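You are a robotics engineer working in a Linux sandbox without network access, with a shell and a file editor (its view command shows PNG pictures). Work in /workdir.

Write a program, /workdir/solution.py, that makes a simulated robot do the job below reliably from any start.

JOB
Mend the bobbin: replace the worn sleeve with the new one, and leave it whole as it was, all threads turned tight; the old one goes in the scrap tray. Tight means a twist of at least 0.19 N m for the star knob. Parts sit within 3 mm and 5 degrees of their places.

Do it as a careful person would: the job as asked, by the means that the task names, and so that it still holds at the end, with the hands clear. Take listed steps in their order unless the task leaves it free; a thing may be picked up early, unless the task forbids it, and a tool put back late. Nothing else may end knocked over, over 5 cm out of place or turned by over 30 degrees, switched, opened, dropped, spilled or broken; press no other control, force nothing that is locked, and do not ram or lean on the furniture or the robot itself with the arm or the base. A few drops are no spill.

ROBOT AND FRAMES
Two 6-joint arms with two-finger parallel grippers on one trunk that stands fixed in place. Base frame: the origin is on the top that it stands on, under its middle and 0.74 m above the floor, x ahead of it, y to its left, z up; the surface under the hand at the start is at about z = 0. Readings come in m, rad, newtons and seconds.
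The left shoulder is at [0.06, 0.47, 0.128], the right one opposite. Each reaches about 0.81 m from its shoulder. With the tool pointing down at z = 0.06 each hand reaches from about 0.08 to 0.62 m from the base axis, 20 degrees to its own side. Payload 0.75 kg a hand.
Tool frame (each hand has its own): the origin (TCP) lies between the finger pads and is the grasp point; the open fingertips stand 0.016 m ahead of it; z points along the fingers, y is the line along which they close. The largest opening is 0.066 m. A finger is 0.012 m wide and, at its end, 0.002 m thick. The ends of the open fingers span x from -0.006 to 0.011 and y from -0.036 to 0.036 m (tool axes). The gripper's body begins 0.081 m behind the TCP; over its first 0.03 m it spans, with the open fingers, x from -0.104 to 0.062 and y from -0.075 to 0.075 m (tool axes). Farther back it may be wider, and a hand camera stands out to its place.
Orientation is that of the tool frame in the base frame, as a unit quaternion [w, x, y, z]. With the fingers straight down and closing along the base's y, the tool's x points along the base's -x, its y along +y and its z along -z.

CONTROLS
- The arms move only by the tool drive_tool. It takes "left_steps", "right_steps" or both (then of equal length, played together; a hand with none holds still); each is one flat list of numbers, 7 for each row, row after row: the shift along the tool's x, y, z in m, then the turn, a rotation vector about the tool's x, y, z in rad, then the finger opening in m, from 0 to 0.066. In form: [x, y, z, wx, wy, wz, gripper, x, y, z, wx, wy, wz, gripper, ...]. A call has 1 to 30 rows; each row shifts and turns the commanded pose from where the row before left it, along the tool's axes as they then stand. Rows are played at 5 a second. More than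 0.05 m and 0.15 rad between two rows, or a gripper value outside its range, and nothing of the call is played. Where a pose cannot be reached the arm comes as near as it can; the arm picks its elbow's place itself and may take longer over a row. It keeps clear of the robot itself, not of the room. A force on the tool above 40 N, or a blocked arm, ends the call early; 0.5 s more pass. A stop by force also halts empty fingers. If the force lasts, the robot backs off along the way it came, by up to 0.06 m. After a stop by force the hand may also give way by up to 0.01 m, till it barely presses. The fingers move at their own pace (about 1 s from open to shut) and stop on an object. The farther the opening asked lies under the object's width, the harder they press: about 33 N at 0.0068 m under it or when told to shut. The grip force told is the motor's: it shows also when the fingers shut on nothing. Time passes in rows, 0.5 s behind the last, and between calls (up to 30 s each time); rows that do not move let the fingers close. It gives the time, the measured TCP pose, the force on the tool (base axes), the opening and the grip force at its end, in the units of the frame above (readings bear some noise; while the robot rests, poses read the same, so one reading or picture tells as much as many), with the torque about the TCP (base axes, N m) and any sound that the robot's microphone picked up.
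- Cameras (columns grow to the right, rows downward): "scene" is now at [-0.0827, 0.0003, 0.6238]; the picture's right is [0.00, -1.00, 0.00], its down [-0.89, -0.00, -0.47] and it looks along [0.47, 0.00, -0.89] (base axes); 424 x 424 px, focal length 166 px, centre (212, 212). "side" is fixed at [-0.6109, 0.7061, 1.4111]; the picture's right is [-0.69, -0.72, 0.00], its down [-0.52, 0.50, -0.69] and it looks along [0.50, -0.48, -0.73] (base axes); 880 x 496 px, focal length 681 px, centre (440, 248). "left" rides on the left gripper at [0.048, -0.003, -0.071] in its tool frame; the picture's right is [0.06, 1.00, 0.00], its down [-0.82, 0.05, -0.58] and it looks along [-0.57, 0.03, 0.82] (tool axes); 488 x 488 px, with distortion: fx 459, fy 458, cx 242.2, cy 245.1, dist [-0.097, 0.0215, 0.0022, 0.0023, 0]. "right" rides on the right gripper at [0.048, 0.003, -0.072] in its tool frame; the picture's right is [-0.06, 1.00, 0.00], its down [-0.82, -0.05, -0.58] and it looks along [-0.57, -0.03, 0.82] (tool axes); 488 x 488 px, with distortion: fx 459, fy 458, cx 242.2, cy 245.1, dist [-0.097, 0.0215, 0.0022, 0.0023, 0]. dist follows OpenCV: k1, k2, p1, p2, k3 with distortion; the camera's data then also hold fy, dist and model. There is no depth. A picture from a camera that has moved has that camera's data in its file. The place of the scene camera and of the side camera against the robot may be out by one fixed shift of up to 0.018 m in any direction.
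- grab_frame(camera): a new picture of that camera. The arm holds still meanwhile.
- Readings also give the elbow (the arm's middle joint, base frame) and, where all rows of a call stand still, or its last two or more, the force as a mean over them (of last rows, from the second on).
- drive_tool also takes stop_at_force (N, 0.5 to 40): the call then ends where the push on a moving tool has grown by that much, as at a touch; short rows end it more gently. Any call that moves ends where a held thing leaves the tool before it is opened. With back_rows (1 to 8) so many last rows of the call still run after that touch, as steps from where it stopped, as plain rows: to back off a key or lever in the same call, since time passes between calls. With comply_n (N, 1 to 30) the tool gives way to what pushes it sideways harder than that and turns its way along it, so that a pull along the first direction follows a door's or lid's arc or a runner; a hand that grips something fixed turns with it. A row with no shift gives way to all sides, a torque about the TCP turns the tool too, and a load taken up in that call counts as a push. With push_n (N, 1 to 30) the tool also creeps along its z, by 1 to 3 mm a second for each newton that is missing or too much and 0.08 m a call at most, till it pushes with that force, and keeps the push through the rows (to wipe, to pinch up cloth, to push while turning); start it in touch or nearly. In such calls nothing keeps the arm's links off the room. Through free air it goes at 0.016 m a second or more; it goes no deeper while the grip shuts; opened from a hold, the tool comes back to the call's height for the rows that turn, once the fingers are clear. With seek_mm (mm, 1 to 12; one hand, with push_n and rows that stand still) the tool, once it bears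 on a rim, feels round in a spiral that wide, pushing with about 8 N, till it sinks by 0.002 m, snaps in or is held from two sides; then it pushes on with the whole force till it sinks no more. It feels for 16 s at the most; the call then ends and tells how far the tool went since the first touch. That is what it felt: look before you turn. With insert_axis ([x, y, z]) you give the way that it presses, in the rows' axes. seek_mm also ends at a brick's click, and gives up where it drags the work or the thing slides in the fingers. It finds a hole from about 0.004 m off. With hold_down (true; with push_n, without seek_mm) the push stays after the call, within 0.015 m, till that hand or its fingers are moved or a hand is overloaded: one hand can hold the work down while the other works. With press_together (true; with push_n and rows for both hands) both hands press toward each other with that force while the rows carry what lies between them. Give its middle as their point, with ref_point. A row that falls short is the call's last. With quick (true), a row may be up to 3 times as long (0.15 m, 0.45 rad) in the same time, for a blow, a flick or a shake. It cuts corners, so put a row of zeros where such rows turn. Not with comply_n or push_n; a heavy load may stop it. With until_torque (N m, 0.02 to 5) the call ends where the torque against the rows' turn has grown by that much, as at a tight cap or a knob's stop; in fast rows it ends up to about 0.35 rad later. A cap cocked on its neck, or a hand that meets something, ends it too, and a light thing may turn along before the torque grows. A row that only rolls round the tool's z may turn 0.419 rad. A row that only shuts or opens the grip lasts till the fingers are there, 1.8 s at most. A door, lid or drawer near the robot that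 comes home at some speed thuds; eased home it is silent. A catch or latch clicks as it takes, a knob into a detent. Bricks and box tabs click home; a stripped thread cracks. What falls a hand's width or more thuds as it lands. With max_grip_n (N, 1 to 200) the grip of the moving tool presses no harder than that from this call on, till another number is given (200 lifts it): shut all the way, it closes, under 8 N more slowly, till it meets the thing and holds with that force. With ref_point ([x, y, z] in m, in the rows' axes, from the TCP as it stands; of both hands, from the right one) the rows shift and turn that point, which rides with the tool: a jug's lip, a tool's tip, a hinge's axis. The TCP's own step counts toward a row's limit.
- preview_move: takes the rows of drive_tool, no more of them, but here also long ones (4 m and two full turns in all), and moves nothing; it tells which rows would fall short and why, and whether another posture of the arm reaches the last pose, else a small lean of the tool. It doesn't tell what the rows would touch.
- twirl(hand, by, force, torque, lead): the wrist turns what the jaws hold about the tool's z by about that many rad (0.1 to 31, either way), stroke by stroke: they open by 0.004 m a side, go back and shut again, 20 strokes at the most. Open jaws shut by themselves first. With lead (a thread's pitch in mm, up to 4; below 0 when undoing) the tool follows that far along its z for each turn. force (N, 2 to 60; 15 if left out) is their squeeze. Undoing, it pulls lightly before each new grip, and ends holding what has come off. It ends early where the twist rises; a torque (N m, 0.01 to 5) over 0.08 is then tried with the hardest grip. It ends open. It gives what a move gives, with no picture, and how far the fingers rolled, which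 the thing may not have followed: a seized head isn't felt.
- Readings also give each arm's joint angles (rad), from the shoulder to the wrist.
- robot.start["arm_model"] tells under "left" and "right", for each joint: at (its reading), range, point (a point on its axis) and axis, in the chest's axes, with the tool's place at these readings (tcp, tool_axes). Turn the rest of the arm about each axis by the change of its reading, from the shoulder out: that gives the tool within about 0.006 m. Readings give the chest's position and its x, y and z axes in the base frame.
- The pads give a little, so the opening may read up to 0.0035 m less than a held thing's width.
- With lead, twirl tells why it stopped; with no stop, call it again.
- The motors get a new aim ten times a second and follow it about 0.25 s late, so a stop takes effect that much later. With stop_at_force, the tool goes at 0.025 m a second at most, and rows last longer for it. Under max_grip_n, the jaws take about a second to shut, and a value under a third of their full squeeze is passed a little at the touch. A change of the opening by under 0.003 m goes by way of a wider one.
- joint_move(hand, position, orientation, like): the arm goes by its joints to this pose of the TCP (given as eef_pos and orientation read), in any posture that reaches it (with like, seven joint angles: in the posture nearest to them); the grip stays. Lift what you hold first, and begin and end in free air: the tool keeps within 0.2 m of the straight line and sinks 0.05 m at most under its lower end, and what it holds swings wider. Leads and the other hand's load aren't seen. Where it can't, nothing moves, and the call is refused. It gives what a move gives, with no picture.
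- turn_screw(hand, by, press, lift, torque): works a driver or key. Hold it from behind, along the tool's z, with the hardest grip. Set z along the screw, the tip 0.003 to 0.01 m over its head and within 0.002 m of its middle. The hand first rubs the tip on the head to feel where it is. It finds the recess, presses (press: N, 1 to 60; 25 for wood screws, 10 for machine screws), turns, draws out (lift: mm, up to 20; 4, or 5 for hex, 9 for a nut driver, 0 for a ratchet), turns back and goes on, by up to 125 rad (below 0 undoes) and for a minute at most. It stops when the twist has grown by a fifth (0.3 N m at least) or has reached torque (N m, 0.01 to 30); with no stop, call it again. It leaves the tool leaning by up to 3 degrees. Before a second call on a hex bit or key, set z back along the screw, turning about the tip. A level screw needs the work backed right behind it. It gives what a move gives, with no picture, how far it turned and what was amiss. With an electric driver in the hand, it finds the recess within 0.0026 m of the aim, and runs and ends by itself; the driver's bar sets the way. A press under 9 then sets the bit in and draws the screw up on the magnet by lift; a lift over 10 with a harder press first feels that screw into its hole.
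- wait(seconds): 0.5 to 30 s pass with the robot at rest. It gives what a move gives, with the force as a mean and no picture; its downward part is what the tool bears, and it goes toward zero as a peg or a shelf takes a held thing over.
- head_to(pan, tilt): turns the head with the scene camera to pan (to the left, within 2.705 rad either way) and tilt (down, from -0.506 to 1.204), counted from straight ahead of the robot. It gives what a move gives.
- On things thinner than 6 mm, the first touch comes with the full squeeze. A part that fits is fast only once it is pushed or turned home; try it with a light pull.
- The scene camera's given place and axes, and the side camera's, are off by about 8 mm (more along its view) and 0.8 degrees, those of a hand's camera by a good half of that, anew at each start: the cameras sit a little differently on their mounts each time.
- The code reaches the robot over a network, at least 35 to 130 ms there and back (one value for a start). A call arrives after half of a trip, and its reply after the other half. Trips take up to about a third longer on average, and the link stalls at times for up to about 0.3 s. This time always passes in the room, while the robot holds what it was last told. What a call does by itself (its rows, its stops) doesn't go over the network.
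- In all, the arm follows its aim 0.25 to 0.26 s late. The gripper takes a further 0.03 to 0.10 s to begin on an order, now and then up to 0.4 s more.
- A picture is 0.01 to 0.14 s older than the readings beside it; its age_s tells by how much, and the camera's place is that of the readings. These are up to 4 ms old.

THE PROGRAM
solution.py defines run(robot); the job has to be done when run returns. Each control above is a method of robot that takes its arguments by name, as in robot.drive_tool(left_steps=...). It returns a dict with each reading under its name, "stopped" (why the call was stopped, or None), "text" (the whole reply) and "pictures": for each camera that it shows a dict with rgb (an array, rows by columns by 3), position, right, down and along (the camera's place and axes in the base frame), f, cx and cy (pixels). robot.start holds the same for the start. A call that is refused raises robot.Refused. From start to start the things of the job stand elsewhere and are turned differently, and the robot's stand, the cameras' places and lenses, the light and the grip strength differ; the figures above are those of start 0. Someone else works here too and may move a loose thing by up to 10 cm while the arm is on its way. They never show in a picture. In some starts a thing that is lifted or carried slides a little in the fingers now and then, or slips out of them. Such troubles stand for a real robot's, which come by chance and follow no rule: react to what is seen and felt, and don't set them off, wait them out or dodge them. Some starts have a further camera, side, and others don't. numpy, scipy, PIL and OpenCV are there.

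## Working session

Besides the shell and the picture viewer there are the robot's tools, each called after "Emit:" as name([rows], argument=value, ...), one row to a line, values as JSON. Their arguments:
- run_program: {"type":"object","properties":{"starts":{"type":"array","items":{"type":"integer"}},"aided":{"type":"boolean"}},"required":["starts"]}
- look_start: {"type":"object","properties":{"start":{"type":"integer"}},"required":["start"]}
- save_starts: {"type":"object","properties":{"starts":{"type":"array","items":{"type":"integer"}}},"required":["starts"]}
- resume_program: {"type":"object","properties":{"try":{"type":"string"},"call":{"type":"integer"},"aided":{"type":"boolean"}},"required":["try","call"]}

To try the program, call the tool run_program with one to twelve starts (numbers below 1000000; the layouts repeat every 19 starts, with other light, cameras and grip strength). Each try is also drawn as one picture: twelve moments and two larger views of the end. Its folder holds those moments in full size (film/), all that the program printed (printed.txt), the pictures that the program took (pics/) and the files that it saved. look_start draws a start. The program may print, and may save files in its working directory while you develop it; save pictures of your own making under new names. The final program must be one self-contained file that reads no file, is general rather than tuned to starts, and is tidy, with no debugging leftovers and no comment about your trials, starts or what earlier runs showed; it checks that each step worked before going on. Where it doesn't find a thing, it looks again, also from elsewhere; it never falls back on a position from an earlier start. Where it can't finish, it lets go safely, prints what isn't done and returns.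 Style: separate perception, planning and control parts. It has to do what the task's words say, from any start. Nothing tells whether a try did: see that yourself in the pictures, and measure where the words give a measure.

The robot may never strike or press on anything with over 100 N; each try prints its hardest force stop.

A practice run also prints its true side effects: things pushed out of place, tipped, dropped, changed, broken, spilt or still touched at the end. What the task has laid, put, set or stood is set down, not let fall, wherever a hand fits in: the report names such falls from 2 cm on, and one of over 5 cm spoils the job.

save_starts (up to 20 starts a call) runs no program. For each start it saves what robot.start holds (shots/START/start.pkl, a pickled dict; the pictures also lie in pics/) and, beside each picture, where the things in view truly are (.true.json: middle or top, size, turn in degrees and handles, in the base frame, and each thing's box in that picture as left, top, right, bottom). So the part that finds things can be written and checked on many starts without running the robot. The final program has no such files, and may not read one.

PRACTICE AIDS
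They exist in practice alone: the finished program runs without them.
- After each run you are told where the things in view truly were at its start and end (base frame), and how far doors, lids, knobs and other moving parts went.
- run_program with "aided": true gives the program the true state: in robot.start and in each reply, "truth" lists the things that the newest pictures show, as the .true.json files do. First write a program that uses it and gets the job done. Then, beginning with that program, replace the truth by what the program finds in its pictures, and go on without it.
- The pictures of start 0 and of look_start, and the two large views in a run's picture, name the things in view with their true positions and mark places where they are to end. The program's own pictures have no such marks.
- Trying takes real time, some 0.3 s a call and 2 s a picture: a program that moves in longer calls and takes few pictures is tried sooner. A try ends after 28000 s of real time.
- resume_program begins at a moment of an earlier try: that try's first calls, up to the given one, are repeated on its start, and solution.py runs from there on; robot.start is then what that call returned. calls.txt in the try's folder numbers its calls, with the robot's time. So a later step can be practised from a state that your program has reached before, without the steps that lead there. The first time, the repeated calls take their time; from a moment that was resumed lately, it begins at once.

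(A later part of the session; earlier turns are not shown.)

```bash
cd /workdir; cat dev/parts/p4_plan.py dev/parts/p5_control.py
```

```text
# =================================================================================================
# Planning: postures and ways that keep clear
# =================================================================================================

FINGERS_DOWN = frame(np.diag([-1.0, 1.0, -1.0]))

# Balls (x, y, z, radius) that cover the hand, in the tool frame.
HAND_BALLS = np.array(
    [(x, side * y, z, r) for side in (-1, 1)
     for x, y, z, r in ((0.003, 0.032, 0.008, 0.009), (0, 0.036, -0.018, 0.016), (-0.006, 0.042, -0.05, 0.025))]
    + [(x, y, -0.108, 0.03) for x in (-0.078, -0.022, 0.036) for y in (-0.05, 0, 0.05)]
    + [(0.055, 0, -0.085, 0.025), (-0.045, 0, -0.145, 0.05), (0.02, 0, -0.145, 0.05)])

# Rounded boxes (half x, half y, corner radius, height) that cover each thing. The tray is hollow.
BULK = {'stand': ((*CLEATS[:2], 0, CLEATS[2]), (0, 0, COLLAR_R, STUD_TOP)), 'tray': ((*TRAY[:2], 0, TRAY[2]),),
        'worn': ((0, 0, SLEEVE_R, SLEEVE_H),), 'new': ((0, 0, SLEEVE_R, SLEEVE_H),),
        'knob': ((0, 0, FLANGE_R, KNOB_H),)}

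# How high on a thing the hand grips, and its tilts from the thing's axis, the best first.
# The first tilt for a sleeve lets the hand's camera look straight down the bore.
GRIPS = {'knob': (0.027, (0, 15, -15, 30, 45, 60)), 'worn': (SLEEVE_H - 0.018, (31, 42, 18, 52, 5))}
GRIPS['new'] = GRIPS['worn']

# The heights over a spot between which a thing is set down.
SET_DOWN = (0.05, 0)


def grip_pose(height, tilt=0.0):
    """The tool in a thing's frame. A tilt brings the hand's camera over the thing's axis."""
    return shift(z=height) @ FINGERS_DOWN @ frame(rot([0, np.radians(tilt), 0]))


def box_distance(points, half_x, half_y, radius, height, hollow=False):
    sides = abs(points[:, :2]) - [half_x, half_y]
    across = np.linalg.norm(sides.clip(0), axis=1) + sides.max(1).clip(None, 0) - radius
    gaps = np.c_[abs(across + 0.003) - 0.003 if hollow else across, abs(points[:, 2] - height / 2) - height / 2]
    return np.linalg.norm(gaps.clip(0), axis=1) + gaps.max(1).clip(None, 0)


class Planner:
    """Works in true joint angles, that is, with the believed errors added to the readings."""

    def __init__(self, belief):
        self.belief = belief
        self.leaflet = None
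        self.mast = np.c_[np.linspace((0, 0, 0.06), belief.pose('scene eye')[:3, 3] * [1.6, 1, 0.75], 14),
                          np.full(14, 0.03)]

    def joints(self, hand):
        return self.belief.joints[hand] + self.belief.error[hand]

    def balls(self, hand, joints):
        """Balls that cover an arm and what it holds."""
        tool, points, _ = self.belief.chain[hand].links(joints)
        links = np.vstack([np.linspace(points[2], points[k], 6) for k in (1, 4)])
        parts = [np.c_[apply(tool, HAND_BALLS[:, :3]), HAND_BALLS[:, 3]], np.c_[links, np.full(12, 0.05)]]
        for name in self.belief.children(hand):
            _, _, radius, height = BULK[name][0]
            rim = np.vstack([circle(8) * (radius - 0.005) + UP * z for z in (0.005, height / 2)])
            parts.append(np.c_[apply(tool @ self.belief.local[name], rim), np.full(len(rim), 0.005)])
        return np.vstack(parts)

    def known_balls(self, hands):
        """Balls round the robot, with these of its arms, and round the things whose places are known."""
        parts = [self.mast, [(0, 0, 0.03, 0.065)]] + [self.balls(hand, self.joints(hand)) for hand in hands]
        parts += [[(*chain.shoulder[:2], z, radius)] for chain in self.belief.chain.values()
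                  for z, radius in ((0, 0.115), (0.1, 0.08))]
        for name in self.belief.things():
            for half_x, half_y, radius, height in BULK[name]:
                spans = [np.linspace(low, high, int((high - low) / 0.012) + 1)
                         for low, high in ((-half_x, half_x), (-half_y, half_y), (0, height))]
                points = apply(self.belief.pose(name), np.stack(np.meshgrid(*spans), -1).reshape(-1, 3))
                parts.append(np.c_[points, np.full(len(points), radius + 0.01)])
        return np.vstack(parts)

    def room_distance(self, points, ignore=()):
        """How far the points are from the fixtures and from the things that stand about."""
        found = [box_distance(points, 0, 0, 0.05, 0.095),
                 (np.linalg.norm(points[:, None] - self.mast[:, :3], axis=2) - self.mast[:, 3]).min(1)]
        if self.leaflet is not None:
            x, y, z = apply(inv(self.leaflet), points).T
            face = (LEAFLET_LEAN * z - LEAFLET_H * x) / np.hypot(LEAFLET_LEAN, LEAFLET_H)
            gaps = np.c_[np.maximum(face, z - LEAFLET_H), abs(y) - LEAFLET_HALF]
            found.append(np.linalg.norm(gaps.clip(0), axis=1) + gaps.max(1).clip(None, 0) - 0.01)
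        for name in self.belief.things():
            if name not in ignore and self.belief.parent[name] not in HANDS:
                local = apply(inv(self.belief.pose(name)), points)
                found += [box_distance(local, *size, hollow=name == 'tray') for size in BULK[name]]
        return np.min(found, 0)

    def floor(self, place):
        """The height of what a thing rests on at a place."""
        for name, size, height in (('stand', CLEATS, PLATE[2]), ('tray', TRAY, TRAY_FLOOR)):
            if name in self.belief.local and (abs(apply(inv(self.belief.pose(name)), place))[:2] < size[:2]).all():
                return height
        return 0.0

    def clearance(self, hand, joints, ignore=()):
        """The smallest gap between the arm, with its load, and anything not to be ignored."""
        balls = self.balls(hand, joints)
        gaps = [self.room_distance(balls[:, :3], ignore) - balls[:, 3]]
        own = balls[:len(HAND_BALLS)]
        for chain in self.belief.chain.values():
            foot = own[:, :3] - chain.shoulder * [1, 1, 0]
            gaps += [box_distance(foot, 0, 0, *size) - own[:, 3] for size in ((0.105, 0.03), (0.065, 0.17))]
        if 'other arm' not in ignore:
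            other = HANDS[hand == 'left']
            others = self.balls(other, self.joints(other))
            gaps.append(np.linalg.norm(balls[:, None, :3] - others[:, :3], axis=2) - balls[:, 3:] - others[:, 3])
        if 'table' not in ignore:
            gaps.append(balls[:, 2] - balls[:, 3])
        return min(gap.min() for gap in gaps)

    def posture(self, hand, goal):
        """The elbow-up joint angles for a tool pose, or None."""
        chain = self.belief.chain[hand]
        seed = np.array([0, 0.2, 1.1, 0, 1.6, 0])
        wrist, ahead = (apply(pose, -0.2 * UP) - chain.shoulder for pose in (goal, chain.tool(seed)))
        seed[0] = (np.arctan2(wrist[1], wrist[0]) - np.arctan2(ahead[1], ahead[0])) * chain.axes[0, 2]
        tool, _, axes = chain.links(seed)
        seed[5] = heading(inv(tool) @ goal) * (axes[5] @ tool[:3, 2])
        joints = chain.solve(goal, seed)
        return None if joints is None else wrap(joints)

    def line(self, hand, goal, joints=None, step=0.01):
        """Postures along the straight way to a tool pose, or None where it is out of reach."""
        chain = self.belief.chain[hand]
        path = [self.joints(hand) if joints is None else joints]
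        first = chain.tool(path[0])
        way, turn = goal[:3, 3] - first[:3, 3], rotvec(first[:3, :3].T @ goal[:3, :3])
        count = int(max(np.linalg.norm(way) / step, np.linalg.norm(turn) / 0.25)) + 1
        for part in np.arange(1, count + 1) / count:
            path.append(chain.solve(frame(first[:3, :3] @ rot(turn * part), first[:3, 3] + way * part), path[-1]))
            if path[-1] is None or (path[-1] < chain.low).any() or (path[-1] > chain.high).any():
                return None
        return path[1:]

    def ease(self, hand, poses, ignore=()):
        """Rates a run of tool poses: 1 with ample room for joints and hand, 0 with none."""
        chain, joints, worst = self.belief.chain[hand], self.posture(hand, poses[0]), 1.0
        for pose in poses:
            joints = None if joints is None else chain.solve(pose, joints)
            if joints is None:
                return -np.inf
            over_table = apply(pose, HAND_BALLS[:, :3])[:, 2] - HAND_BALLS[:, 3]
            worst = min(worst, (chain.margin(joints) - 0.05) / 0.3, over_table.min() / 0.008)
            if worst > 0:
                worst = min(worst, self.clearance(hand, joints, (*ignore, 'table', 'other arm')) / 0.04)
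            if worst <= 0:
                break
        return worst

    def best(self, hand, runs, ignore=()):
        """The rating and the index of the best of some runs of tool poses. A short way counts a little."""
        options = [(-np.inf, 0, None)]
        for index, poses in enumerate(runs):
            rating = self.ease(hand, poses, ignore)
            if rating > 0:
                effort = np.abs(self.posture(hand, poses[0]) - self.joints(hand)).sum()
                options.append((rating - 0.03 * effort, rating, index))
        return max(options)[1:]

    def turn_to_suit(self, hand, base, grip, heights, ignore=()):
        """The rating and the frame, turned as best suits a hand that moves along its axis with this grip."""
        frames = [headed(base, angle) for angle in np.radians(np.arange(0, 360, 10))]
        rating, index = self.best(hand, [[pose @ shift(z=z) @ grip for z in heights] for pose in frames], ignore)
        return rating, None if index is None else frames[index]

    def approach(self, name, grip, height):
        """The tool pose at a height over a grip: along an upright thing's axis, else straight above."""
        pose = self.belief.pose(name)
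        return pose @ shift(z=height) @ grip if lean(pose) < 0.7 else shift(z=height) @ pose @ grip

    def choose_grip(self, hand, name, goal, heights, ignore=()):
        """The rating and the grip with which a hand can best take a thing and bring it to a goal."""
        pose, (height, tilts) = self.belief.pose(name), GRIPS[name]
        if lean(pose) > 0.7:
            angles = [np.arctan2(pose[2, 1], pose[2, 0])]
        else:
            angles = np.radians(np.arange(30, 360, 60) if name == 'knob' else np.arange(0, 360, 10))
        on_bobbin = self.belief.parent[name] == 'stand'
        best = 0, None
        for rank, tilt in enumerate(tilts):
            grips = [spin(angle) @ grip_pose(height, tilt) for angle in angles]
            runs = [[self.approach(name, grip, z) for z in (0.13 if on_bobbin else 0.07, 0)] for grip in grips]
            rating, index = self.best(hand, runs, (name, 'stand') if on_bobbin else (name,))
            if rating > 0:
                rating = min(rating, self.turn_to_suit(hand, goal, grips[index], heights, (name, *ignore))[0])
            if rating * 0.7 ** rank > best[0]:
                best = rating * 0.7 ** rank, grips[index]
            if best[0] > 0.7 ** (rank + 1):
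                break
        return best

    def free_spots(self, hands, name):
        """Places on the table, near the stand and well clear of all else, that these hands reach."""
        stand = self.belief.pose('stand')[:3, 3] * [1, 1, 0]
        spots = np.vstack([stand + circle(24) * radius for radius in (0.15, 0.18, 0.21, 0.25)])
        room = self.room_distance(spots + 0.01 * UP, ('stand', name))
        reach = [np.linalg.norm((spots - self.belief.chain[hand].shoulder)[:, :2], axis=1) for hand in hands]
        scores = (room.clip(None, 0.12) - 0.4 * np.max(abs(np.array(reach) - 0.38), 0)
                  - 0.2 * np.linalg.norm(spots - stand, axis=1))
        return [shift(*spots[index]) for index in np.argsort(-scores)
                if spots[index, 0] > 0.06 and room[index] > 0.05][:12]

    def vantage(self, hand, place):
        """A tool pose from which the hand's camera looks down on a place, or None."""
        inwards = unit((self.belief.chain[hand].shoulder + [0.3, 0, 0] - place) * [1, 1, 0])
        for offset in (0, 0.05, 0.1):
            base = shift(*place * [1, 1, 0] + inwards * offset)
            rating, turned = self.turn_to_suit(hand, base, grip_pose(0, 31), (0.19,))
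            if rating > 0.5:
                return turned @ grip_pose(0.19, 31)
        return None

    def route(self, hand, goal):
        """A clear way to a posture: up as little as needed, across by the joints, and down."""
        chain = self.belief.chain[hand]
        ends = [(joints, chain.tool(joints), self.clearance(hand, joints)) for joints in (self.joints(hand), goal)]

        def shortfall(joints):
            place = chain.tool(joints)[:3, 3]
            need = min(gap - 0.003 + 0.25 * np.linalg.norm(place - pose[:3, 3]) for _, pose, gap in ends)
            return min(need, 0.03) - self.clearance(hand, joints)

        best = np.inf, None
        for level in (0, 0.1, 0.14, 0.18, 0.22, 0.26, 0.3, 0.34):
            for inwards in (0, 0.06, 0.12):
                legs = []
                for joints, pose, _ in ends:
                    rise = max(0, level - pose[2, 3])
                    back = unit((chain.shoulder - pose[:3, 3]) * [1, 1, 0]) * inwards
                    first = self.line(hand, shift(z=min(rise, 0.05)) @ pose, joints, 0.02)
                    second = first and self.line(hand, shift(*back[:2], rise) @ pose, first[-1], 0.02)
                    legs.append(second and [joints] + first + second)
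                if not all(legs):
                    continue
                count = int(np.abs(legs[0][-1] - legs[1][-1]).max() / 0.08) + 2
                path = legs[0][1:] + list(np.linspace(legs[0][-1], legs[1][-1], count)[1:-1]) + legs[1][::-1]
                best = min(best, (max(map(shortfall, path)), path), key=lambda option: option[0])
                if best[0] <= 0:
                    return best[1]
        if best[0] > 0.018:
            raise Trouble(f'the {hand} hand has no clear way')
        return best[1]


# =================================================================================================
# Control: the soft arms, the fingers and the cameras
# =================================================================================================

class Arm:
    """Drives one arm. Its joints trail their command by a bias and by a slack against their motion."""

    SLACK = np.array([2, 9, 5, 2, 3, 1.5]) * 1e-3

    def __init__(self, robot, belief, planner, hand):
        self.robot, self.belief, self.planner, self.hand = robot, belief, planner, hand
        self.chain = belief.chain[hand]
        self.command = belief.joints[hand].copy()
        self.bias, self.sense = np.zeros(6), np.zeros(6)
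        self.width = WIDE_OPEN
        self.reply = robot.start

    def pose(self):
        return self.belief.pose(self.hand)

    def reading(self, name):
        return self.reply[f'{self.hand}_{name}']

    def take_in(self, reply):
        self.reply = reply
        w, x, y, z = self.reading('orientation')
        pose = frame(Rotation.from_quat([x, y, z, w]).as_matrix(), self.reading('eef_pos'))
        self.belief.read_tool(self.hand, pose, np.array(self.reading('joint angles'))[self.chain.moving])
        self.belief.opening[self.hand] = self.reading('opening')

    def anchor(self):
        """Sends the command as an absolute pose, so that it is known exactly. Needs free air."""
        pose, like = self.chain.tool(self.command), np.zeros(7)
        like[self.chain.moving] = self.command
        x, y, z, w = Rotation.from_matrix(pose[:3, :3]).as_quat().tolist()
        self.take_in(self.robot.joint_move(hand=self.hand, position=pose[:3, 3].tolist(),
                                           orientation=[w, x, y, z], like=like.tolist()))
        self.bias = self.command - self.belief.joints[self.hand] - self.SLACK * self.sense

    def play(self, rows, **options):
        """Plays the rows. Returns why they were stopped, or None."""
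        for first in range(0, len(rows), 30):
            steps = [float(value) for row in rows[first:first + 30] for value in row]
            self.take_in(self.robot.drive_tool(**{self.hand + '_steps': steps}, **options))
            if self.reply['stopped']:
                lead = 0 if 'measured' in self.reply['text'] else self.bias + self.SLACK * self.sense
                self.command = self.belief.joints[self.hand] + lead
                break
        return self.reply['stopped']

    def rows_to(self, command, pace, turn):
        first, last = self.chain.tool(self.command), self.chain.tool(command)
        count = int(max(np.linalg.norm(last[:3, 3] - first[:3, 3]) / pace,
                        np.abs(command - self.command).sum() / turn)) + 1
        poses = [self.chain.tool(joints) for joints in np.linspace(self.command, command, count + 1)]
        self.command = command.copy()
        steps = [inv(before) @ after for before, after in zip(poses, poses[1:])]
        return [[*step[:3, 3], *rotvec(step[:3, :3]), self.width] for step in steps]

    def still(self, count):
        return [[0, 0, 0, 0, 0, 0, self.width]] * count

    def follow(self, path, free=True, pace=0.03, turn=0.14, **options):
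        """Moves through true postures. Only a free move, touching nothing, teaches the bias."""
        rows, last = [], self.belief.joints[self.hand]
        for joints in path:
            wanted = joints - self.belief.error[self.hand]
            moved = abs(wanted - last) > 7e-4
            self.sense, last = np.where(moved, np.sign(wanted - last), self.sense), np.where(moved, wanted, last)
            rows += self.rows_to(wanted + self.bias + self.SLACK * self.sense, pace, turn)
        stopped = self.play(rows + self.still(2), **options)
        if free and not stopped:
            self.bias = (self.command - self.belief.joints[self.hand] - self.SLACK * self.sense).clip(-0.06, 0.06)
        return stopped

    def slide(self, goal, step=0.01, **options):
        """Moves straight to a tool pose."""
        path = self.planner.line(self.hand, goal, step=step)
        if path is None:
            raise Trouble(f'the {self.hand} hand cannot reach')
        return self.follow(path, **options)

    def roll_sign(self):
        tool, _, axes = self.chain.links(self.command)
        return np.sign(axes[5] @ tool[:3, 2])

    def rolled(self):
        """The last joint's angle, counted about the tool's z axis."""
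        return self.belief.joints[self.hand][5] * self.roll_sign()

    def roll(self, angle, pace=0.35, **options):
        """Turns the last joint alone, to an angle counted about the tool's z axis."""
        sign = self.roll_sign()
        change = angle - self.command[5] * sign
        count = int(abs(change) / pace) + 1
        self.command[5], self.sense[5] = angle * sign, np.sign(change) * sign
        return self.play([[0, 0, 0, 0, 0, change / count, self.width]] * count + self.still(2), **options)

    def twist(self):
        """The torque with which the hand turns about its z axis."""
        return -np.dot(self.reading('ft_torque'), self.pose()[:3, 2])

    def settle(self, goal, across=0.001, height=0.003, tries=4):
        """Moves straight through free air and corrects until the tool is there."""
        for _ in range(tries):
            miss, turn = self.pose()[:3, 3] - goal[:3, 3], rotvec((inv(goal) @ self.pose())[:3, :3])
            if np.hypot(*miss[:2]) < across and abs(miss[2]) < height and np.linalg.norm(turn) < 8 * across:
                return
            self.expect_free(self.slide(goal))

    def travel(self, goal):
        """Moves to a tool pose by a clear way."""
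        joints = self.planner.posture(self.hand, goal)
        if joints is None:
            raise Trouble(f'the {self.hand} hand cannot reach')
        self.expect_free(self.follow(self.planner.route(self.hand, joints)))

    def rise(self, height):
        """Moves straight up, if there is reach for it, so that the tool is at least this high."""
        path = self.planner.line(self.hand, shift(z=max(0.0, height - self.pose()[2, 3])) @ self.pose())
        if path and self.pose()[2, 3] < height - 0.01:
            self.expect_free(self.follow(path, pace=0.02))

    def park(self):
        """Goes to wait high in front of its shoulder, out of the way and of the scene camera's view."""
        goal = shift(*self.chain.shoulder + [0.2, 0, 0.2]) @ FINGERS_DOWN
        if np.linalg.norm(self.pose()[:3, 3] - goal[:3, 3]) > 0.04:
            self.travel(goal)

    def expect_free(self, stopped):
        if stopped:
            raise Trouble(f'the {self.hand} hand was stopped: {stopped}')

    def fingers(self, width, force=25):
        self.width = width
        self.play(self.still(3), max_grip_n=force)
        return self.reading('opening')

    def look(self):
        view = View(self.robot.grab_frame(camera=self.hand)['pictures'][self.hand], self.hand)
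        self.belief.read_tool(self.hand, view.given @ inv(self.belief.given_mount[self.hand]))
        return view

    def load(self):
        """The name of what the hand holds, or None."""
        return next(iter(self.belief.children(self.hand)), None)
```

```bash
cd /workdir; cat dev/parts/p6_job.py
```

```text
# =================================================================================================
# Skills: looking for things and handling them
# =================================================================================================

class Scout:
    """Takes the cameras to where they can see, and finds what is lost."""

    SCENE_SLACK = doubt(0.002, 0.002, 1, 1)

    def __init__(self, robot, belief, planner, arms):
        self.robot, self.belief, self.planner, self.arms = robot, belief, planner, arms
        self.studied = set()

    def nearest_arms(self, place):
        return sorted(self.arms.values(), key=lambda arm: np.linalg.norm(arm.chain.shoulder - place))

    def travel(self, arm, goal):
        """Only one arm works at a time."""
        self.arms[HANDS[arm.hand == 'left']].park()
        arm.travel(goal)

    def bobbin(self):
        return ['stand'] + self.belief.children('stand')

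    def scene(self):
        view = View(self.robot.grab_frame(camera='scene')['pictures']['scene'], 'scene')
        return Survey(view, self.belief.pose('scene eye'), self.planner.known_balls(HANDS))

    def see(self, arm, name):
        """Corrects a thing's pose from the hand's camera. A loose thing that is not there is lost."""
        if name == 'stand' or self.belief.parent[name] == 'stand':
            self.belief.loosen('stand', doubt(4e-4, 1e-5, 0.02, 0.4))
            if not self.belief.observe(arm.look(), *self.bobbin(), jump=doubt(0.004, 0.002, 0.5, 2)):
                raise Trouble('the bobbin does not look as expected')
            return
        pose = self.belief.pose(name)
        self.belief.loosen(name, level_doubt(name, pose, 5e-4, 1e-5, 0.02, 3))
        if not self.belief.observe(arm.look(), name, jump=level_doubt(name, pose, 0.01, 0.001, 0.5, 15)):
            self.belief.forget(name)
            raise Trouble(f'the {TITLE[name]} is not where it was')

    def beside_bobbin(self, arm, turn, height):
        """Takes the hand's camera to where it sees the bobbin from above and from one side."""
        stand = self.belief.pose('stand')
        away = stand[:3, 3] - arm.chain.shoulder
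        poses = [headed(stand, np.arctan2(away[1], away[0]) + turn + aside) @ shift(x=-0.03) @ grip_pose(height, tilt)
                 for tilt in (0, 15, -15) for aside in (0, 0.5, -0.5)]
        pose = next((pose for pose in poses if self.planner.ease(arm.hand, [pose]) > 0.3), None)
        if pose is not None:
            self.travel(arm, pose)
        return pose is not None

    def study_bobbin(self, arm):
        """Looks at the bobbin from three sides, once for each arm. That also shows up the arm's errors."""
        if arm.hand not in self.studied:
            for turn, height in ((0, 0.215), (2, 0.2), (-2, 0.2)):
                if self.beside_bobbin(arm, turn, height):
                    self.see(arm, 'stand')
            self.studied.add(arm.hand)

    def suppose(self, name, pose, spread):
        """Puts a thing into the belief. The bobbin is whole when it is first found."""
        self.belief.place(name, pose, level_doubt(name, pose, *spread))
        if name == 'stand':
            self.mount('worn', COLLAR_TOP, 3e-4)
            self.mount('knob', DRUM_TOP, 5e-4, 0, 15)

    def mount(self, name, height, height_doubt, angle=0.0, angle_doubt=1):
        """Takes a thing to sit on the bobbin's axis."""
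        self.belief.place(name, shift(z=height) @ spin(angle), doubt(3e-4, height_doubt, 0.2, angle_doubt), 'stand')

    def guesses(self, survey, name):
        """Where a thing may be, the nearest to where it was last seen first."""
        poses = [pose for pose in survey.guesses(name) if not survey.on_leaflet(pose, self.planner.leaflet)]
        if name in self.belief.last_seen:
            poses.sort(key=lambda pose: np.linalg.norm(pose[:2, 3] - self.belief.last_seen[name][:2]))
        return poses[:4]

    def spot(self, survey, name):
        """Takes a thing to stand upright where the scene camera sees it."""
        for pose in self.guesses(survey, name):
            self.suppose(name, pose, (0.02, 0.0007, 0.15, 5))
            if self.belief.observe(survey.view, name, least=0.3, slack=self.SCENE_SLACK):
                return True
            self.belief.forget(name, note=False)
        return False

    def identify(self, view, name, guess):
        """Tries each way in which the thing may rest near a guess, and keeps the one that fits best."""
        trials = []
        for rest in resting_poses(name):
            pose = guess @ shift(z=self.planner.floor(guess[:3, 3])) @ rest
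            self.suppose(name, pose, (0.012, 0.002, 2, 12))
            fit = self.belief.match(view, [name], doubt(2e-4, 2e-4, 0.1, 0.2))
            if fit and fit.support > 0.42:
                trials.append((fit.merit - 0.3 * len(fit.weight), pose))
        if trials:
            self.suppose(name, max(trials, key=lambda trial: trial[0])[1], (0.012, 0.002, 2, 12))
            return self.belief.observe(view, name)
        self.belief.forget(name, note=False)
        return False

    def inspect(self, name, place):
        """Looks down on a place with a free hand's camera. Tells whether the thing was found."""
        for arm in self.nearest_arms(place):
            pose = None if arm.load() else self.planner.vantage(arm.hand, place)
            if pose is not None:
                self.travel(arm, pose)
                view, eye = arm.look(), arm.hand + ' eye'
                view.hide_fingers(self.belief.pose(arm.hand, eye), self.belief.opening[arm.hand])
                survey = Survey(view, self.belief.pose(eye), self.planner.known_balls(()))
                return any(self.identify(view, name, guess) for guess in self.guesses(survey, name))
        return False

    def fell_back(self, name):
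        """Whether a thing that was lost over the bobbin has come to sit on it."""
        stand = self.belief.pose('stand')[:3, 3]
        if np.linalg.norm((self.belief.last_seen.get(name, stand + 1) - stand)[:2]) > 0.03:
            return False
        arm = next(arm for arm in self.nearest_arms(stand) if not arm.load())
        if not self.beside_bobbin(arm, 0, 0.25):
            return False
        self.see(arm, 'stand')
        view = arm.look()
        for height in (THREAD_START,) if name == 'knob' else (COLLAR_TOP, 0.06, 0.09, 0.11):
            self.mount(name, height, 0.003 if name == 'knob' else 0.01, 0, 15)
            if self.belief.observe(view, name, least=0.5):
                return True
        self.belief.forget(name, note=False)
        return False

    def find(self, name):
        """Looks for a thing with the scene camera, then place by place with the hands' cameras."""
        if name not in ('stand', 'tray') and self.fell_back(name):
            return
        for arm in self.arms.values():
            arm.park()
        survey = self.scene()
        if name in ('stand', 'tray') and self.spot(survey, name):
            return
        hint = self.belief.last_seen.get(name, np.array([0.22, 0, 0]))
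        grid = [np.array([x, y, 0]) for x in (0.1, 0.26, 0.42) for y in np.arange(-0.45, 0.4, 0.16)]
        places = [pose[:3, 3] for pose in self.guesses(survey, name)] + [hint]
        for place in places + sorted(grid, key=lambda point: np.linalg.norm((point - hint)[:2])):
            if self.inspect(name, place):
                return
        raise Trouble(f'the {TITLE[name]} is nowhere to be seen')


class Handler:
    """Picks things up, carries them and sets them down."""

    # A sleeve that is squeezed goes oval and binds on the drum.
    GRIP_FORCE = {'knob': 25, 'worn': 7, 'new': 7}
    GRIP_WIDTH = {'knob': (0.033, 0.058), 'worn': (0.045, 0.059), 'new': (0.045, 0.059)}

    def __init__(self, belief, planner, arms, scout):
        self.belief, self.planner, self.arms, self.scout = belief, planner, arms, scout

    def holder(self, name):
        return self.arms.get(self.belief.parent.get(name))

    def height(self, name):
        return self.belief.pose(name, 'stand')[2, 3]

    def off_axis(self, name):
        return np.hypot(*self.belief.pose(name, 'stand')[:2, 3])

    def tool_for(self, name, pose):
        """The tool pose that puts the held thing at a pose."""
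        return pose @ inv(self.belief.local[name])

    def on_axis(self, name, height):
        """The tool pose that puts the held thing on the bobbin's axis at a height, turned as it is."""
        goal = self.belief.pose('stand') @ shift(z=height)
        return self.tool_for(name, goal @ spin(heading(inv(goal) @ self.belief.pose(name))))

    def close_on(self, arm, name):
        low, high = self.GRIP_WIDTH[name]
        if not low < arm.fingers(0, self.GRIP_FORCE[name]) < high:
            raise Trouble(f'the grip on the {TITLE[name]} failed')

    def hold(self, arm, name):
        self.belief.attach(name, arm.hand, doubt(0.001, 5e-4, 0.5, 4))
        self.check_hold(arm)

    def check_hold(self, arm):
        """Measures how the load lies in the hand, and gives it up as lost if it is gone."""
        name, view = arm.load(), arm.look()
        self.belief.loosen(name, 0.3 * self.belief.grip_play(name))
        if arm.reading('opening') > self.GRIP_WIDTH[name][0]:
            for scale in (9, 60):
                if self.belief.observe(view, name, jump=scale * self.belief.grip_play(name), least=0.3):
                    return view
        self.belief.forget(name)
        raise Trouble(f'the {TITLE[name]} slipped out of the fingers')

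    def watch(self, arm):
        """Measures the load and the bobbin under it in one view."""
        name, view = arm.load(), self.check_hold(arm)
        self.belief.loosen('stand', doubt(3e-4, 1e-5, 0.02, 0.3))
        self.belief.observe(view, *self.scout.bobbin())
        overlap = DRUM_TOP - self.height(name)
        if name != 'knob' and overlap > 0.012 and self.off_axis(name) < 0.006:
            ends = np.outer([0, min(overlap, SLEEVE_H)], UP)
            self.belief.require(name, 'stand', lambda pose: apply(pose, ends)[:, :2].ravel(), [3e-4] * 4)

    def take(self, arm, name, grip):
        """Comes down on a thing, looking on the way, grips it and lifts it."""
        on_bobbin = self.belief.parent[name] == 'stand'
        self.scout.travel(arm, self.planner.approach(name, grip, 0.075))
        self.scout.see(arm, name)
        arm.settle(self.planner.approach(name, grip, 0.045), 0.002)
        self.scout.see(arm, name)
        arm.settle(self.planner.approach(name, grip, 0.036))
        arm.settle(self.planner.approach(name, grip, 0), 0.0015)
        self.scout.see(arm, name)
        self.close_on(arm, name)
        self.hold(arm, name)
        if on_bobbin:
            self.draw_off(arm)
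        else:
            arm.rise(arm.pose()[2, 3] + 0.03)
            self.check_hold(arm)

    def draw_off(self, arm):
        """Raises the load along the bobbin's axis until it is clear of the stud."""
        name = arm.load()
        for _ in range(12):
            height = self.height(name)
            if height > STUD_TOP + 0.008 or self.off_axis(name) > 0.03:
                return
            arm.expect_free(arm.slide(self.on_axis(name, min(height + 0.025, STUD_TOP + 0.016)),
                                      free=False, pace=0.005))
            self.watch(arm)
        raise Trouble(f'the {TITLE[name]} does not come off')

    def carry(self, arm, goal, heights, ignore=()):
        """Brings the load to the first of some heights over a goal. Returns the goal as it is turned."""
        name = arm.load()
        self.draw_off(arm)
        _, goal = self.planner.turn_to_suit(arm.hand, goal, inv(self.belief.local[name]), heights, ignore)
        if goal is None:
            raise Trouble(f'the {arm.hand} hand has no room')
        self.scout.travel(arm, self.tool_for(name, goal @ shift(z=heights[0])))
        return goal

    def set_down(self, arm, spot):
        """Lowers the load on to a spot under it until the arm lags, lets go and looks at it."""
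        name = arm.load()
        self.check_hold(arm)
        arm.settle(self.tool_for(name, spot @ shift(z=0.01)), 0.002, 0.002)
        self.check_hold(arm)
        for depth in (0.003, 0.007, 0.011):
            arm.slide(self.tool_for(name, spot @ shift(z=-depth)), free=False, pace=0.003)
            self.check_hold(arm)
            if self.belief.pose(name)[2, 3] > spot[2, 3] - depth + 0.0015:
                break
        pose = self.belief.pose(name)
        self.belief.place(name, shift(*pose[:2, 3], spot[2, 3]) @ spin(heading(pose)), doubt(0.004, 7e-4, 0.3, 5))
        arm.fingers(WIDE_OPEN)
        arm.rise(arm.pose()[2, 3] + 0.06)
        self.scout.see(arm, name)

    def set_aside(self, arm, hands):
        """Leaves the load on the table where these hands reach it."""
        name = arm.load()
        for spot in self.planner.free_spots(hands, name):
            if self.planner.turn_to_suit(arm.hand, spot, inv(self.belief.local[name]), SET_DOWN)[0] > 0.3:
                return self.set_down(arm, self.carry(arm, spot, SET_DOWN))
        raise Trouble(f'there is no room for the {TITLE[name]}')

    def plan_fetch(self, name, goal, heights, ignore):
        """The arm and the grip that best take a thing to a goal, or None."""
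        best = 0, None
        for arm in self.scout.nearest_arms(goal[:3, 3] / 2 + self.belief.pose(name)[:3, 3] / 2):
            rating, grip = self.planner.choose_grip(arm.hand, name, goal, heights, ignore)
            if rating > best[0] * 1.2:
                best = rating, (arm, grip)
        return best[1]

    def fetch(self, name, target, floor, heights):
        """Gets a thing into a hand that can bring it to a target, passing it on by the table if need be."""
        goal, ignore = self.belief.pose(target) @ shift(z=floor), (target, *self.belief.children(target))
        arm = self.holder(name)
        if arm and self.planner.turn_to_suit(arm.hand, goal, inv(self.belief.local[name]), heights, ignore)[0] > 0:
            return arm
        plan = None if arm else self.plan_fetch(name, goal, heights, ignore)
        if plan is None:
            if not arm:
                plans = (self.plan_fetch(name, spot, SET_DOWN, ()) for spot in self.planner.free_spots(HANDS, name)[:3])
                arm, grip = next(filter(None, plans), (None, None))
                if not arm:
                    raise Trouble(f'no hand reaches the {TITLE[name]}')
                self.take(arm, name, grip)
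            self.set_aside(arm, HANDS)
            plan = self.plan_fetch(name, goal, heights, ignore)
        if plan is None:
            raise Trouble(f'no hand can bring the {TITLE[name]} to the {TITLE[target]}')
        if target == 'stand' or self.belief.parent[name] == 'stand':
            self.scout.study_bobbin(plan[0])
        self.take(plan[0], name, plan[1])
        return plan[0]

    def line_up(self, arm, heights):
        """Comes down over the bobbin's axis, looking and correcting at each height."""
        self.watch(arm)
        for height in heights:
            arm.settle(self.on_axis(arm.load(), height), 0.0008, 0.002)
            self.watch(arm)
        arm.settle(self.on_axis(arm.load(), heights[-1]), 0.0007, 0.003)

    def lower_to(self, arm, height, lag):
        """Lowers the load along the bobbin's axis, with no more push than the soft arm's lag gives."""
        name = arm.load()
        for _ in range(2):
            arm.expect_free(arm.slide(self.on_axis(name, height), free=False, pace=0.004))
            self.watch(arm)
            if self.height(name) < height + lag:
                return
        raise Trouble(f'the {TITLE[name]} catches on the bobbin')

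    def leave_on_bobbin(self, arm):
        """Lets go of the load on the bobbin's axis, rises and looks at it."""
        name = arm.load()
        pose = self.belief.pose(name, 'stand')
        self.scout.mount(name, pose[2, 3], 0.002, heading(pose), 5)
        arm.fingers(WIDE_OPEN)
        arm.rise(arm.pose()[2, 3] + 0.05)
        view = arm.look()
        self.belief.observe(view, *self.scout.bobbin())
        if not self.belief.observe(view, name, jump=doubt(5e-4, 0.008, 1, 15)):
            self.belief.forget(name)
            raise Trouble(f'the {TITLE[name]} did not stay on the bobbin')


class Turner:
    """Turns the knob on its stud, stroke by stroke, and watches it rise or sink."""

    GRIP = spin(np.pi / 6) @ grip_pose(GRIPS['knob'][0])
    ROLL_END = 2.8
    # The motor's torque at which the knob is tight. It includes the wrist's own friction.
    TIGHT_TWIST = 0.5

    def __init__(self, belief, planner, scout, handler):
        self.belief, self.planner, self.scout, self.handler = belief, planner, scout, handler

    def over_knob(self, arm, height=0.0):
        """The tool pose on the stud's axis for a grip on the knob, with the roll as it is."""
        goal = self.belief.pose('stand') @ shift(z=self.handler.height('knob') + height) @ self.GRIP
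        return goal @ spin(heading(inv(goal) @ arm.pose()))

    def reach(self):
        """Brings the open fingers of the nearer hand round the knob."""
        arm = self.scout.nearest_arms(self.belief.pose('stand')[:3, 3])[0]
        self.scout.study_bobbin(arm)
        self.scout.travel(arm, self.over_knob(arm, 0.05))
        self.scout.see(arm, 'knob')
        arm.settle(self.over_knob(arm, 0.035), 0.0015)
        arm.settle(self.over_knob(arm), 0.002)
        self.scout.see(arm, 'knob')
        return arm

    def grip(self, arm, side):
        """Winds the open hand back towards one end of its roll and shuts it on two opposite lobes."""
        phase = heading(self.belief.pose('knob', arm.hand) @ self.GRIP)
        spare = (side * (side * self.ROLL_END - arm.rolled() - phase)) % (np.pi / 3)
        arm.expect_free(arm.roll(side * (self.ROLL_END - spare)))
        arm.settle(self.over_knob(arm))
        self.handler.close_on(arm, 'knob')
        return arm.rolled()

    def release(self, arm, gripped_at):
        """Opens the fingers after a stroke. Returns how much the knob rose."""
        before, turned = self.belief.local['knob'], arm.rolled() - gripped_at
        arm.fingers(WIDE_OPEN)
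        height = np.clip(before[2, 3] - turned / 2 / np.pi * PITCH, DRUM_TOP, THREAD_START + 0.001)
        self.scout.mount('knob', height, 0.001, heading(before) - turned, 10)
        self.scout.see(arm, 'knob')
        return self.handler.height('knob') - before[2, 3]

    def unscrew(self):
        """Turns the knob until it rises no more, and takes it off."""
        arm = self.reach()
        for _ in range(16):
            gripped_at = self.grip(arm, 1)
            arm.roll(-self.ROLL_END)
            if self.release(arm, gripped_at) < 0.0004 and self.handler.height('knob') > THREAD_START - 0.0012:
                break
        else:
            raise Trouble('the star knob does not come loose')
        self.grip(arm, -1)
        self.handler.hold(arm, 'knob')
        self.handler.draw_off(arm)

    def tighten(self, arm):
        """One stroke: briskly while the seat is far, then in small steps. Tells whether it ended tight."""
        free_turn = (self.handler.height('knob') - DRUM_TOP - 0.001) / PITCH * 2 * np.pi
        if free_turn > 0.3:
            arm.roll(min(arm.rolled() + free_turn, self.ROLL_END), until_torque=0.35)
        angle = arm.command[5] * arm.roll_sign()
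        while arm.twist() < self.TIGHT_TWIST and angle < self.ROLL_END - 0.01:
            angle = min(angle + (0.25 if arm.twist() < 0.17 else 0.05), self.ROLL_END)
            arm.expect_free(arm.roll(angle, pace=0.13))
        return arm.twist() >= self.TIGHT_TWIST

    def screw_down(self):
        """Turns the knob down until it is tight. Tells whether it is then on its seat."""
        arm, idle = self.reach(), 0
        while idle < 4:
            gripped_at = self.grip(arm, -1)
            arm.slide(shift(z=-0.002) @ arm.pose(), free=False)
            tight = self.tighten(arm)
            idle += self.release(arm, gripped_at) > -0.0005
            if tight:
                arm.rise(arm.pose()[2, 3] + 0.04)
                self.scout.see(arm, 'knob')
                return self.handler.height('knob') < DRUM_TOP + 0.0015
        return False


# =================================================================================================
# The job
# =================================================================================================

class Job:
    """Takes the next step that the believed state calls for, until none is left."""

    def __init__(self, robot):
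        self.robot = robot
        self.belief = Belief(robot.start)
        self.planner = Planner(self.belief)
        self.arms = {hand: Arm(robot, self.belief, self.planner, hand) for hand in HANDS}
        self.scout = Scout(robot, self.belief, self.planner, self.arms)
        self.handler = Handler(self.belief, self.planner, self.arms, self.scout)
        self.turner = Turner(self.belief, self.planner, self.scout, self.handler)
        self.ready = self.tight = False

    def prepare(self):
        """Clears the view, learns where each hand's camera sits from its fingers, and surveys the table."""
        first = View(self.robot.start['pictures']['scene'], 'scene')
        self.planner.leaflet = Survey(first, self.belief.pose('scene eye')).leaflet()
        for arm in self.arms.values():
            arm.rise(0.32)
            arm.park()
            arm.anchor()
            for width in (0.012, WIDE_OPEN):
                arm.fingers(width)
                self.belief.observe(arm.look(), arm.hand, slack=doubt(5e-4, 7e-4, 0.3, 0.3))
        survey = self.scout.scene()
        self.planner.leaflet = survey.leaflet()
        for name in ('stand', 'tray', 'new'):
            self.scout.spot(survey, name)
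        self.ready = True

    def put_knob_aside(self):
        arm = self.handler.holder('knob')
        self.handler.set_aside(arm, [arm.hand])

    def scrap_worn(self):
        arm = self.handler.fetch('worn', 'tray', TRAY_FLOOR, SET_DOWN)
        spot = self.handler.carry(arm, self.belief.pose('tray') @ shift(z=TRAY_FLOOR), SET_DOWN, ('tray',))
        self.handler.check_hold(arm)
        self.scout.see(arm, 'tray')
        self.handler.set_down(arm, shift(*self.belief.pose('tray')[:2, 3], TRAY_FLOOR) @ spin(heading(spot)))
        self.scout.see(arm, 'tray')
        if (abs(self.belief.pose('worn', 'tray')[:2, 3]) > np.array(TRAY[:2]) - SLEEVE_R).any():
            raise Trouble('the worn sleeve is not in the tray')
        self.belief.attach('worn', 'tray', doubt(0.001, 1e-4, 0.1, 1))

    def bring_to_bobbin(self, name, seat):
        heights = (STUD_TOP + 0.022, seat)
        arm = self.handler.fetch(name, 'stand', 0, heights)
        self.handler.carry(arm, self.belief.pose('stand'), heights, self.scout.bobbin())
        return arm

    def fit_new(self):
        arm = self.bring_to_bobbin('new', COLLAR_TOP)
        self.handler.line_up(arm, (STUD_TOP + 0.008, DRUM_TOP + 0.005))
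        for height in (DRUM_TOP - 0.011, 0.085, 0.06, 0.04):
            self.handler.lower_to(arm, height, 0.006)
        self.handler.lower_to(arm, COLLAR_TOP - 0.003, 0.006)
        self.handler.leave_on_bobbin(arm)

    def place_knob(self):
        arm = self.bring_to_bobbin('knob', THREAD_START)
        self.handler.line_up(arm, (STUD_TOP + 0.012, STUD_TOP + 0.005))
        self.handler.lower_to(arm, THREAD_START - 0.003, 0.0055)
        self.handler.leave_on_bobbin(arm)

    def fasten_knob(self):
        self.tight = self.turner.screw_down()
        if not self.tight:
            self.turner.unscrew()
            raise Trouble('the star knob did not run down its thread')

    def undone(self):
        """The parts of the job that are still to do, each with its step."""
        parent = self.belief.parent.get
        seated = parent('new') == 'stand' and self.handler.height('new') < COLLAR_TOP + 0.002
        steps = [('survey the table', self.prepare, not self.ready)]
        steps += [(f'find the {TITLE[name]}', partial(self.scout.find, name), name not in self.belief.local)
                  for name in TITLE]
        steps += [('unscrew the star knob', self.turner.unscrew, parent('knob') == 'stand' and not seated),
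                  ('put the star knob aside', self.put_knob_aside, parent('knob') in HANDS and not seated),
                  ('put the worn sleeve in the tray', self.scrap_worn, parent('worn') != 'tray'),
                  ('fit the new sleeve', self.fit_new, not seated),
                  ('put the star knob back', self.place_knob, parent('knob') != 'stand'),
                  ('tighten the star knob', self.fasten_knob, not self.tight)]
        return [(title, step) for title, step, needed in steps if needed]

    def recover(self):
        """Finds out what the hands still hold; an empty hand opens and rises clear."""
        for arm in self.arms.values():
            with suppress(Trouble, self.robot.Refused):
                if arm.load():
                    self.handler.check_hold(arm)
            with suppress(Trouble, self.robot.Refused):
                if not arm.load():
                    arm.fingers(WIDE_OPEN)
                    arm.rise(0.2)

    def mend(self):
        troubles = Counter()
        for _ in range(60):
            if not self.undone():
                return
            title, step = self.undone()[0]
            try:
                step()
            except (Trouble, self.robot.Refused) as trouble:
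                print(f'Could not {title} this time: {trouble}')
                troubles[title] += 1
                self.recover()
                if troubles[title] > (1 if title.startswith('find') else 6):
                    return

    def leave(self):
        """Sets down whatever is still held, and takes the hands clear."""
        for arm in self.arms.values():
            with suppress(Trouble, self.robot.Refused):
                if arm.load():
                    self.handler.set_aside(arm, [arm.hand])
            with suppress(Trouble, self.robot.Refused):
                arm.park()


def run(robot):
    job = Job(robot)
    job.mend()
    job.leave()
    undone = [title for title, _ in job.undone()]
    print('Not done: ' + ', '.join(undone) + '.' if undone else 'The bobbin is mended.')
```

```bash
cd /workdir; cat dev/hook.py dev/edit.py; cat solution.py
```

```text
"""Development wrapper: logs calls, draws fits, compares with the truth, saves checkpoints."""
import sys, os, pickle, time, builtins, traceback
sys.path.insert(0,'/workdir/dev')
import numpy as np, cv2
import core
from core import *
np.set_printoptions(precision=4,suppress=True,linewidth=200)
NAME={'stand':'bobbin stand','worn':'worn sleeve','new':'new sleeve','knob':'star knob','tray':'scrap tray'}
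MID={'stand':0.0665,'worn':0.044,'new':0.044,'knob':0.016,'tray':0.0175}
S=type('S',(),{})(); S.n=0; S.f=None; S.truth={}; S.job=None; S.k=0; S.t=0; S.last=None
def log(*a): builtins.print(*a,file=S.f,flush=True)
class Proxy:
    def __init__(s,robot): s.r=robot; s.start=robot.start; s.Refused=robot.Refused
    def __getattr__(s,name):
        fn=getattr(s.r,name)
        def call(**kw):
            out=fn(**kw); S.n+=1; S.t=out.get('time_s',S.t)
            for t in out.get('truth') or []:
                if 'centre' in t: S.truth[t['name']]=t
            if name=='drive_tool':
                h='left' if 'left_steps' in kw else 'right'; rows=np.array(kw[h+'_steps']).reshape(-1,7)
                opt={k:v for k,v in kw.items() if not k.endswith('_steps')}
                log(f'[{S.n}] t={S.t} {h} rows {len(rows)} sum {(rows[:,:3].sum(0)*1e3).round(1)} roll {rows[:,5].sum():.2f} g {rows[-1,6]} {opt or ""} -> {out[h+"_eef_pos"]} j7 {out[h+"_joint angles"][6]} F {out[h+"_force"]} T {out[h+"_ft_torque"]} op {out[h+"_opening"]} {out[h+"_grasp_force"]}', out['stopped'] or '')
            elif name!='grab_frame': log(f'[{S.n}] {name} {kw}')
            if name!='grab_frame':
                for l in out['text'].split('\n'):
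                    if l and not l.startswith(('time_s','left','right','chest','head','truth')): log('      >>',l[:400])
            return out
        return call
def overlay(view,fit,text,scale=1.5):
    im=cv2.resize(np.clip(view.raw,0,255).astype(np.uint8)[:,:,::-1],None,fx=scale,fy=scale,interpolation=cv2.INTER_CUBIC).copy()
    if fit is not None:
        for p,w in zip(fit.samples.pixel,fit.weight):
            cv2.circle(im,tuple(int(v) for v in np.round(((p+.5)*scale-.5)*8)),10 if view.camera!='scene' else 4,(0,255,0) if w>.3 else (0,0,255),-1,cv2.LINE_AA,3)
    cv2.putText(im,text,(3,int(im.shape[0]-8)),0,.7,(0,255,255),2)
    return im
def report(b,names):
    for n in names:
        if n in NAME and n in b.local:
            T=b.pose(n); c=apply(T,UP*MID[n]); t=S.truth.get(NAME[n]); par=b.parent[n]; L=b.local[n]
            sd=np.sqrt(np.diag(b.cov[b.block[n],b.block[n]]))
            log(f'      {n}: {c} tilt {np.degrees(lean(T)):.2f} yaw {np.degrees(heading(T)):.0f}',f'| in {par}: {(L[:3,3]*1e3).round(1)} ax {L[:3,2].round(3)}' if par else '', f'| true {t["centre"]} tilt {t["tilt"]} yaw {t["yaw"]}' if t else '')
def slim(view):
    import copy
    v=copy.copy(view); v.neutral=np.median((view.raw/np.maximum(view.rgb,1e-3)).reshape(-1,3),0); v.raw=cv2.imencode('.png',np.clip(view.raw+.5,0,255).astype(np.uint8))[1]; v.rgb=None; v.hidden=None
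    return v
def unslim(f):
    b,v,names,slack=pickle.load(open(f,'rb')); v.raw=cv2.imdecode(v.raw,1).astype(np.float32); v.balance(v.neutral); v.hidden=np.zeros(v.raw.shape[:2],np.uint8)
    return b,v,names,slack
_match=Belief.match; _observe=Belief.observe
def match(self,view,names,slack):
    t0=time.time(); pre=pickle.dumps((self,slim(view),names,slack)) if KEEP else None
    fit=_match(self,view,names,slack); S.k+=1; S.last=fit
    txt=f'{S.n} {"+".join(names)} '+(f'{fit.support:.2f}' if fit else 'none')
    os.makedirs('fit',exist_ok=True); stem=f'fit/{S.n:03d}_{S.k:03d}_{"+".join(names)}'
    cv2.imwrite(stem+'.jpg',overlay(view,fit,txt))
    if KEEP: open(stem+'.pkl','wb').write(pre)
    if fit:
        x=fit.evidence[2].reshape(-1,6)
        log(f'   fit {view.camera} {txt} n={len(fit.weight)} each',[round(float(fit.weight[fit.samples.owner==i].mean()),2) if (fit.samples.owner==i).any() else None for i in range(len(names))],f'|u| {np.linalg.norm(fit.u):.1f}',' '.join(f'{(r[:3]*1e3).round(1)}{np.degrees(r[3:]).round(1)}' for r in x),f'{time.time()-t0:.2f}s')
    else: log('   fit',view.camera,txt)
    return fit
def observe(self,view,*names,**kw):
    ok=_observe(self,view,*names,**kw); report(self,names)
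    if not ok: log('      NOT SEEN')
    return ok
KEEP=True
Belief.match=match; Belief.observe=observe
_play=Arm.play
def play(self,rows,**o):
    before=self.belief.joints[self.hand].copy(); r=_play(self,rows,**o); j=self.belief.joints[self.hand]
    log('      lead',((self.command-j)*1e3).round(1).tolist(),'moved',((j-before)*1e3).round(1).tolist(),'sense',self.sense.astype(int).tolist(),'bias',(self.bias*1e3).round().tolist())
    return r
Arm.play=play
def rel(job,name):
    T=job.belief.pose(name,'stand'); t=S.truth.get(NAME[name]); s=S.truth.get(NAME['stand'])
    log(f'      REL {name} bottom {(T[:3,3]*1e3).round(1)} tilt {np.degrees(T[:2,2]).round(1)}', f'| true mid {(np.array(t["centre"])-np.r_[s["centre"][:2],MID[name]])*1e3} tilt {t["tilt"]}' if t and s else '')
def save(tag):
    job=S.job; robot=job.robot
    def put(r):
        job.robot=r
        for a in job.arms.values(): a.robot=r
    put(None); pickle.dump((job,S.n,S.truth),open(f'ck_{tag}.pkl','wb')); put(robot); log(f'=== checkpoint {tag} at call {S.n}')
def begin(robot,resume=None):
    S.f=open('log.txt','w'); S.n=0; S.k=0; S.truth={}; robot=Proxy(robot)
    if resume:
        job,S.n,S.truth=pickle.load(open(resume,'rb')); job.robot=robot
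        for a in job.arms.values(): a.robot=robot
    else:
        pickle.dump(robot.start,open('start_copy.pkl','wb'))
        for t in robot.start.get('truth') or []:
            if 'centre' in t: S.truth[t['name']]=t
        job=Job(robot)
    S.job=job
    return job
def errors(job):
    b=job.belief
    for h in HANDS:
        d=inv(b.given_mount[h])@b.local[h+' eye']; sd=np.sqrt(np.diag(b.cov))
        log('   ',h,'joint err deg',np.degrees(b.error[h]).round(2),'mount',(d[:3,3]*1e3).round(1),np.degrees(rotvec(d[:3,:3])).round(2),'sd',(sd[b.block[h+' eye']][:3]*1e3).round(1),'cam in tool',b.local[h+' eye'][:3,3],'bias',(job.arms[h].bias*1e3).round())
def sub(p,a,b):
    p='/workdir/dev/parts/'+[f for f in __import__('os').listdir('/workdir/dev/parts') if f.startswith(p)][0]
    s=open(p).read(); assert s.count(a)==1,(p,s.count(a),a); open(p,'w').write(s.replace(a,b))
def between(p,a,z,b):
    p='/workdir/dev/parts/'+[f for f in __import__('os').listdir('/workdir/dev/parts') if f.startswith(p)][0]
    s=open(p).read(); assert s.count(a)==1,(p,s.count(a),a); i=s.index(a); j=s.index(z,i+1) if z else len(s); open(p,'w').write(s[:i]+b+s[j:])
import sys; sys.path.insert(0,'/workdir/dev')
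from hook import *
def run(robot):
    job=begin(robot,'/workdir/runs/014_start0/ck_tight.pkl'); b=job.belief; P=job.planner
    arm=job.arms['right']
    def step(d):
        arm.roll(arm.command[5]+d,pace=0.05)
        t=arm.reading('ft_torque')[2]
        log('TQ',round(arm.command[5],3),round(b.joints['right'][5],3),'lead',round(arm.command[5]-b.joints['right'][5],3),t,arm.reading('opening'),arm.reading('grasp_force'),S.truth['star knob']['yaw'])
        arm.look()
    for k in range(18): step(-0.05)
    arm.roll(1.4)
    for k in range(14): step(0.04)
    arm.fingers(WIDE_OPEN); arm.slide(shift(z=0.05)@arm.pose()); arm.look()
```

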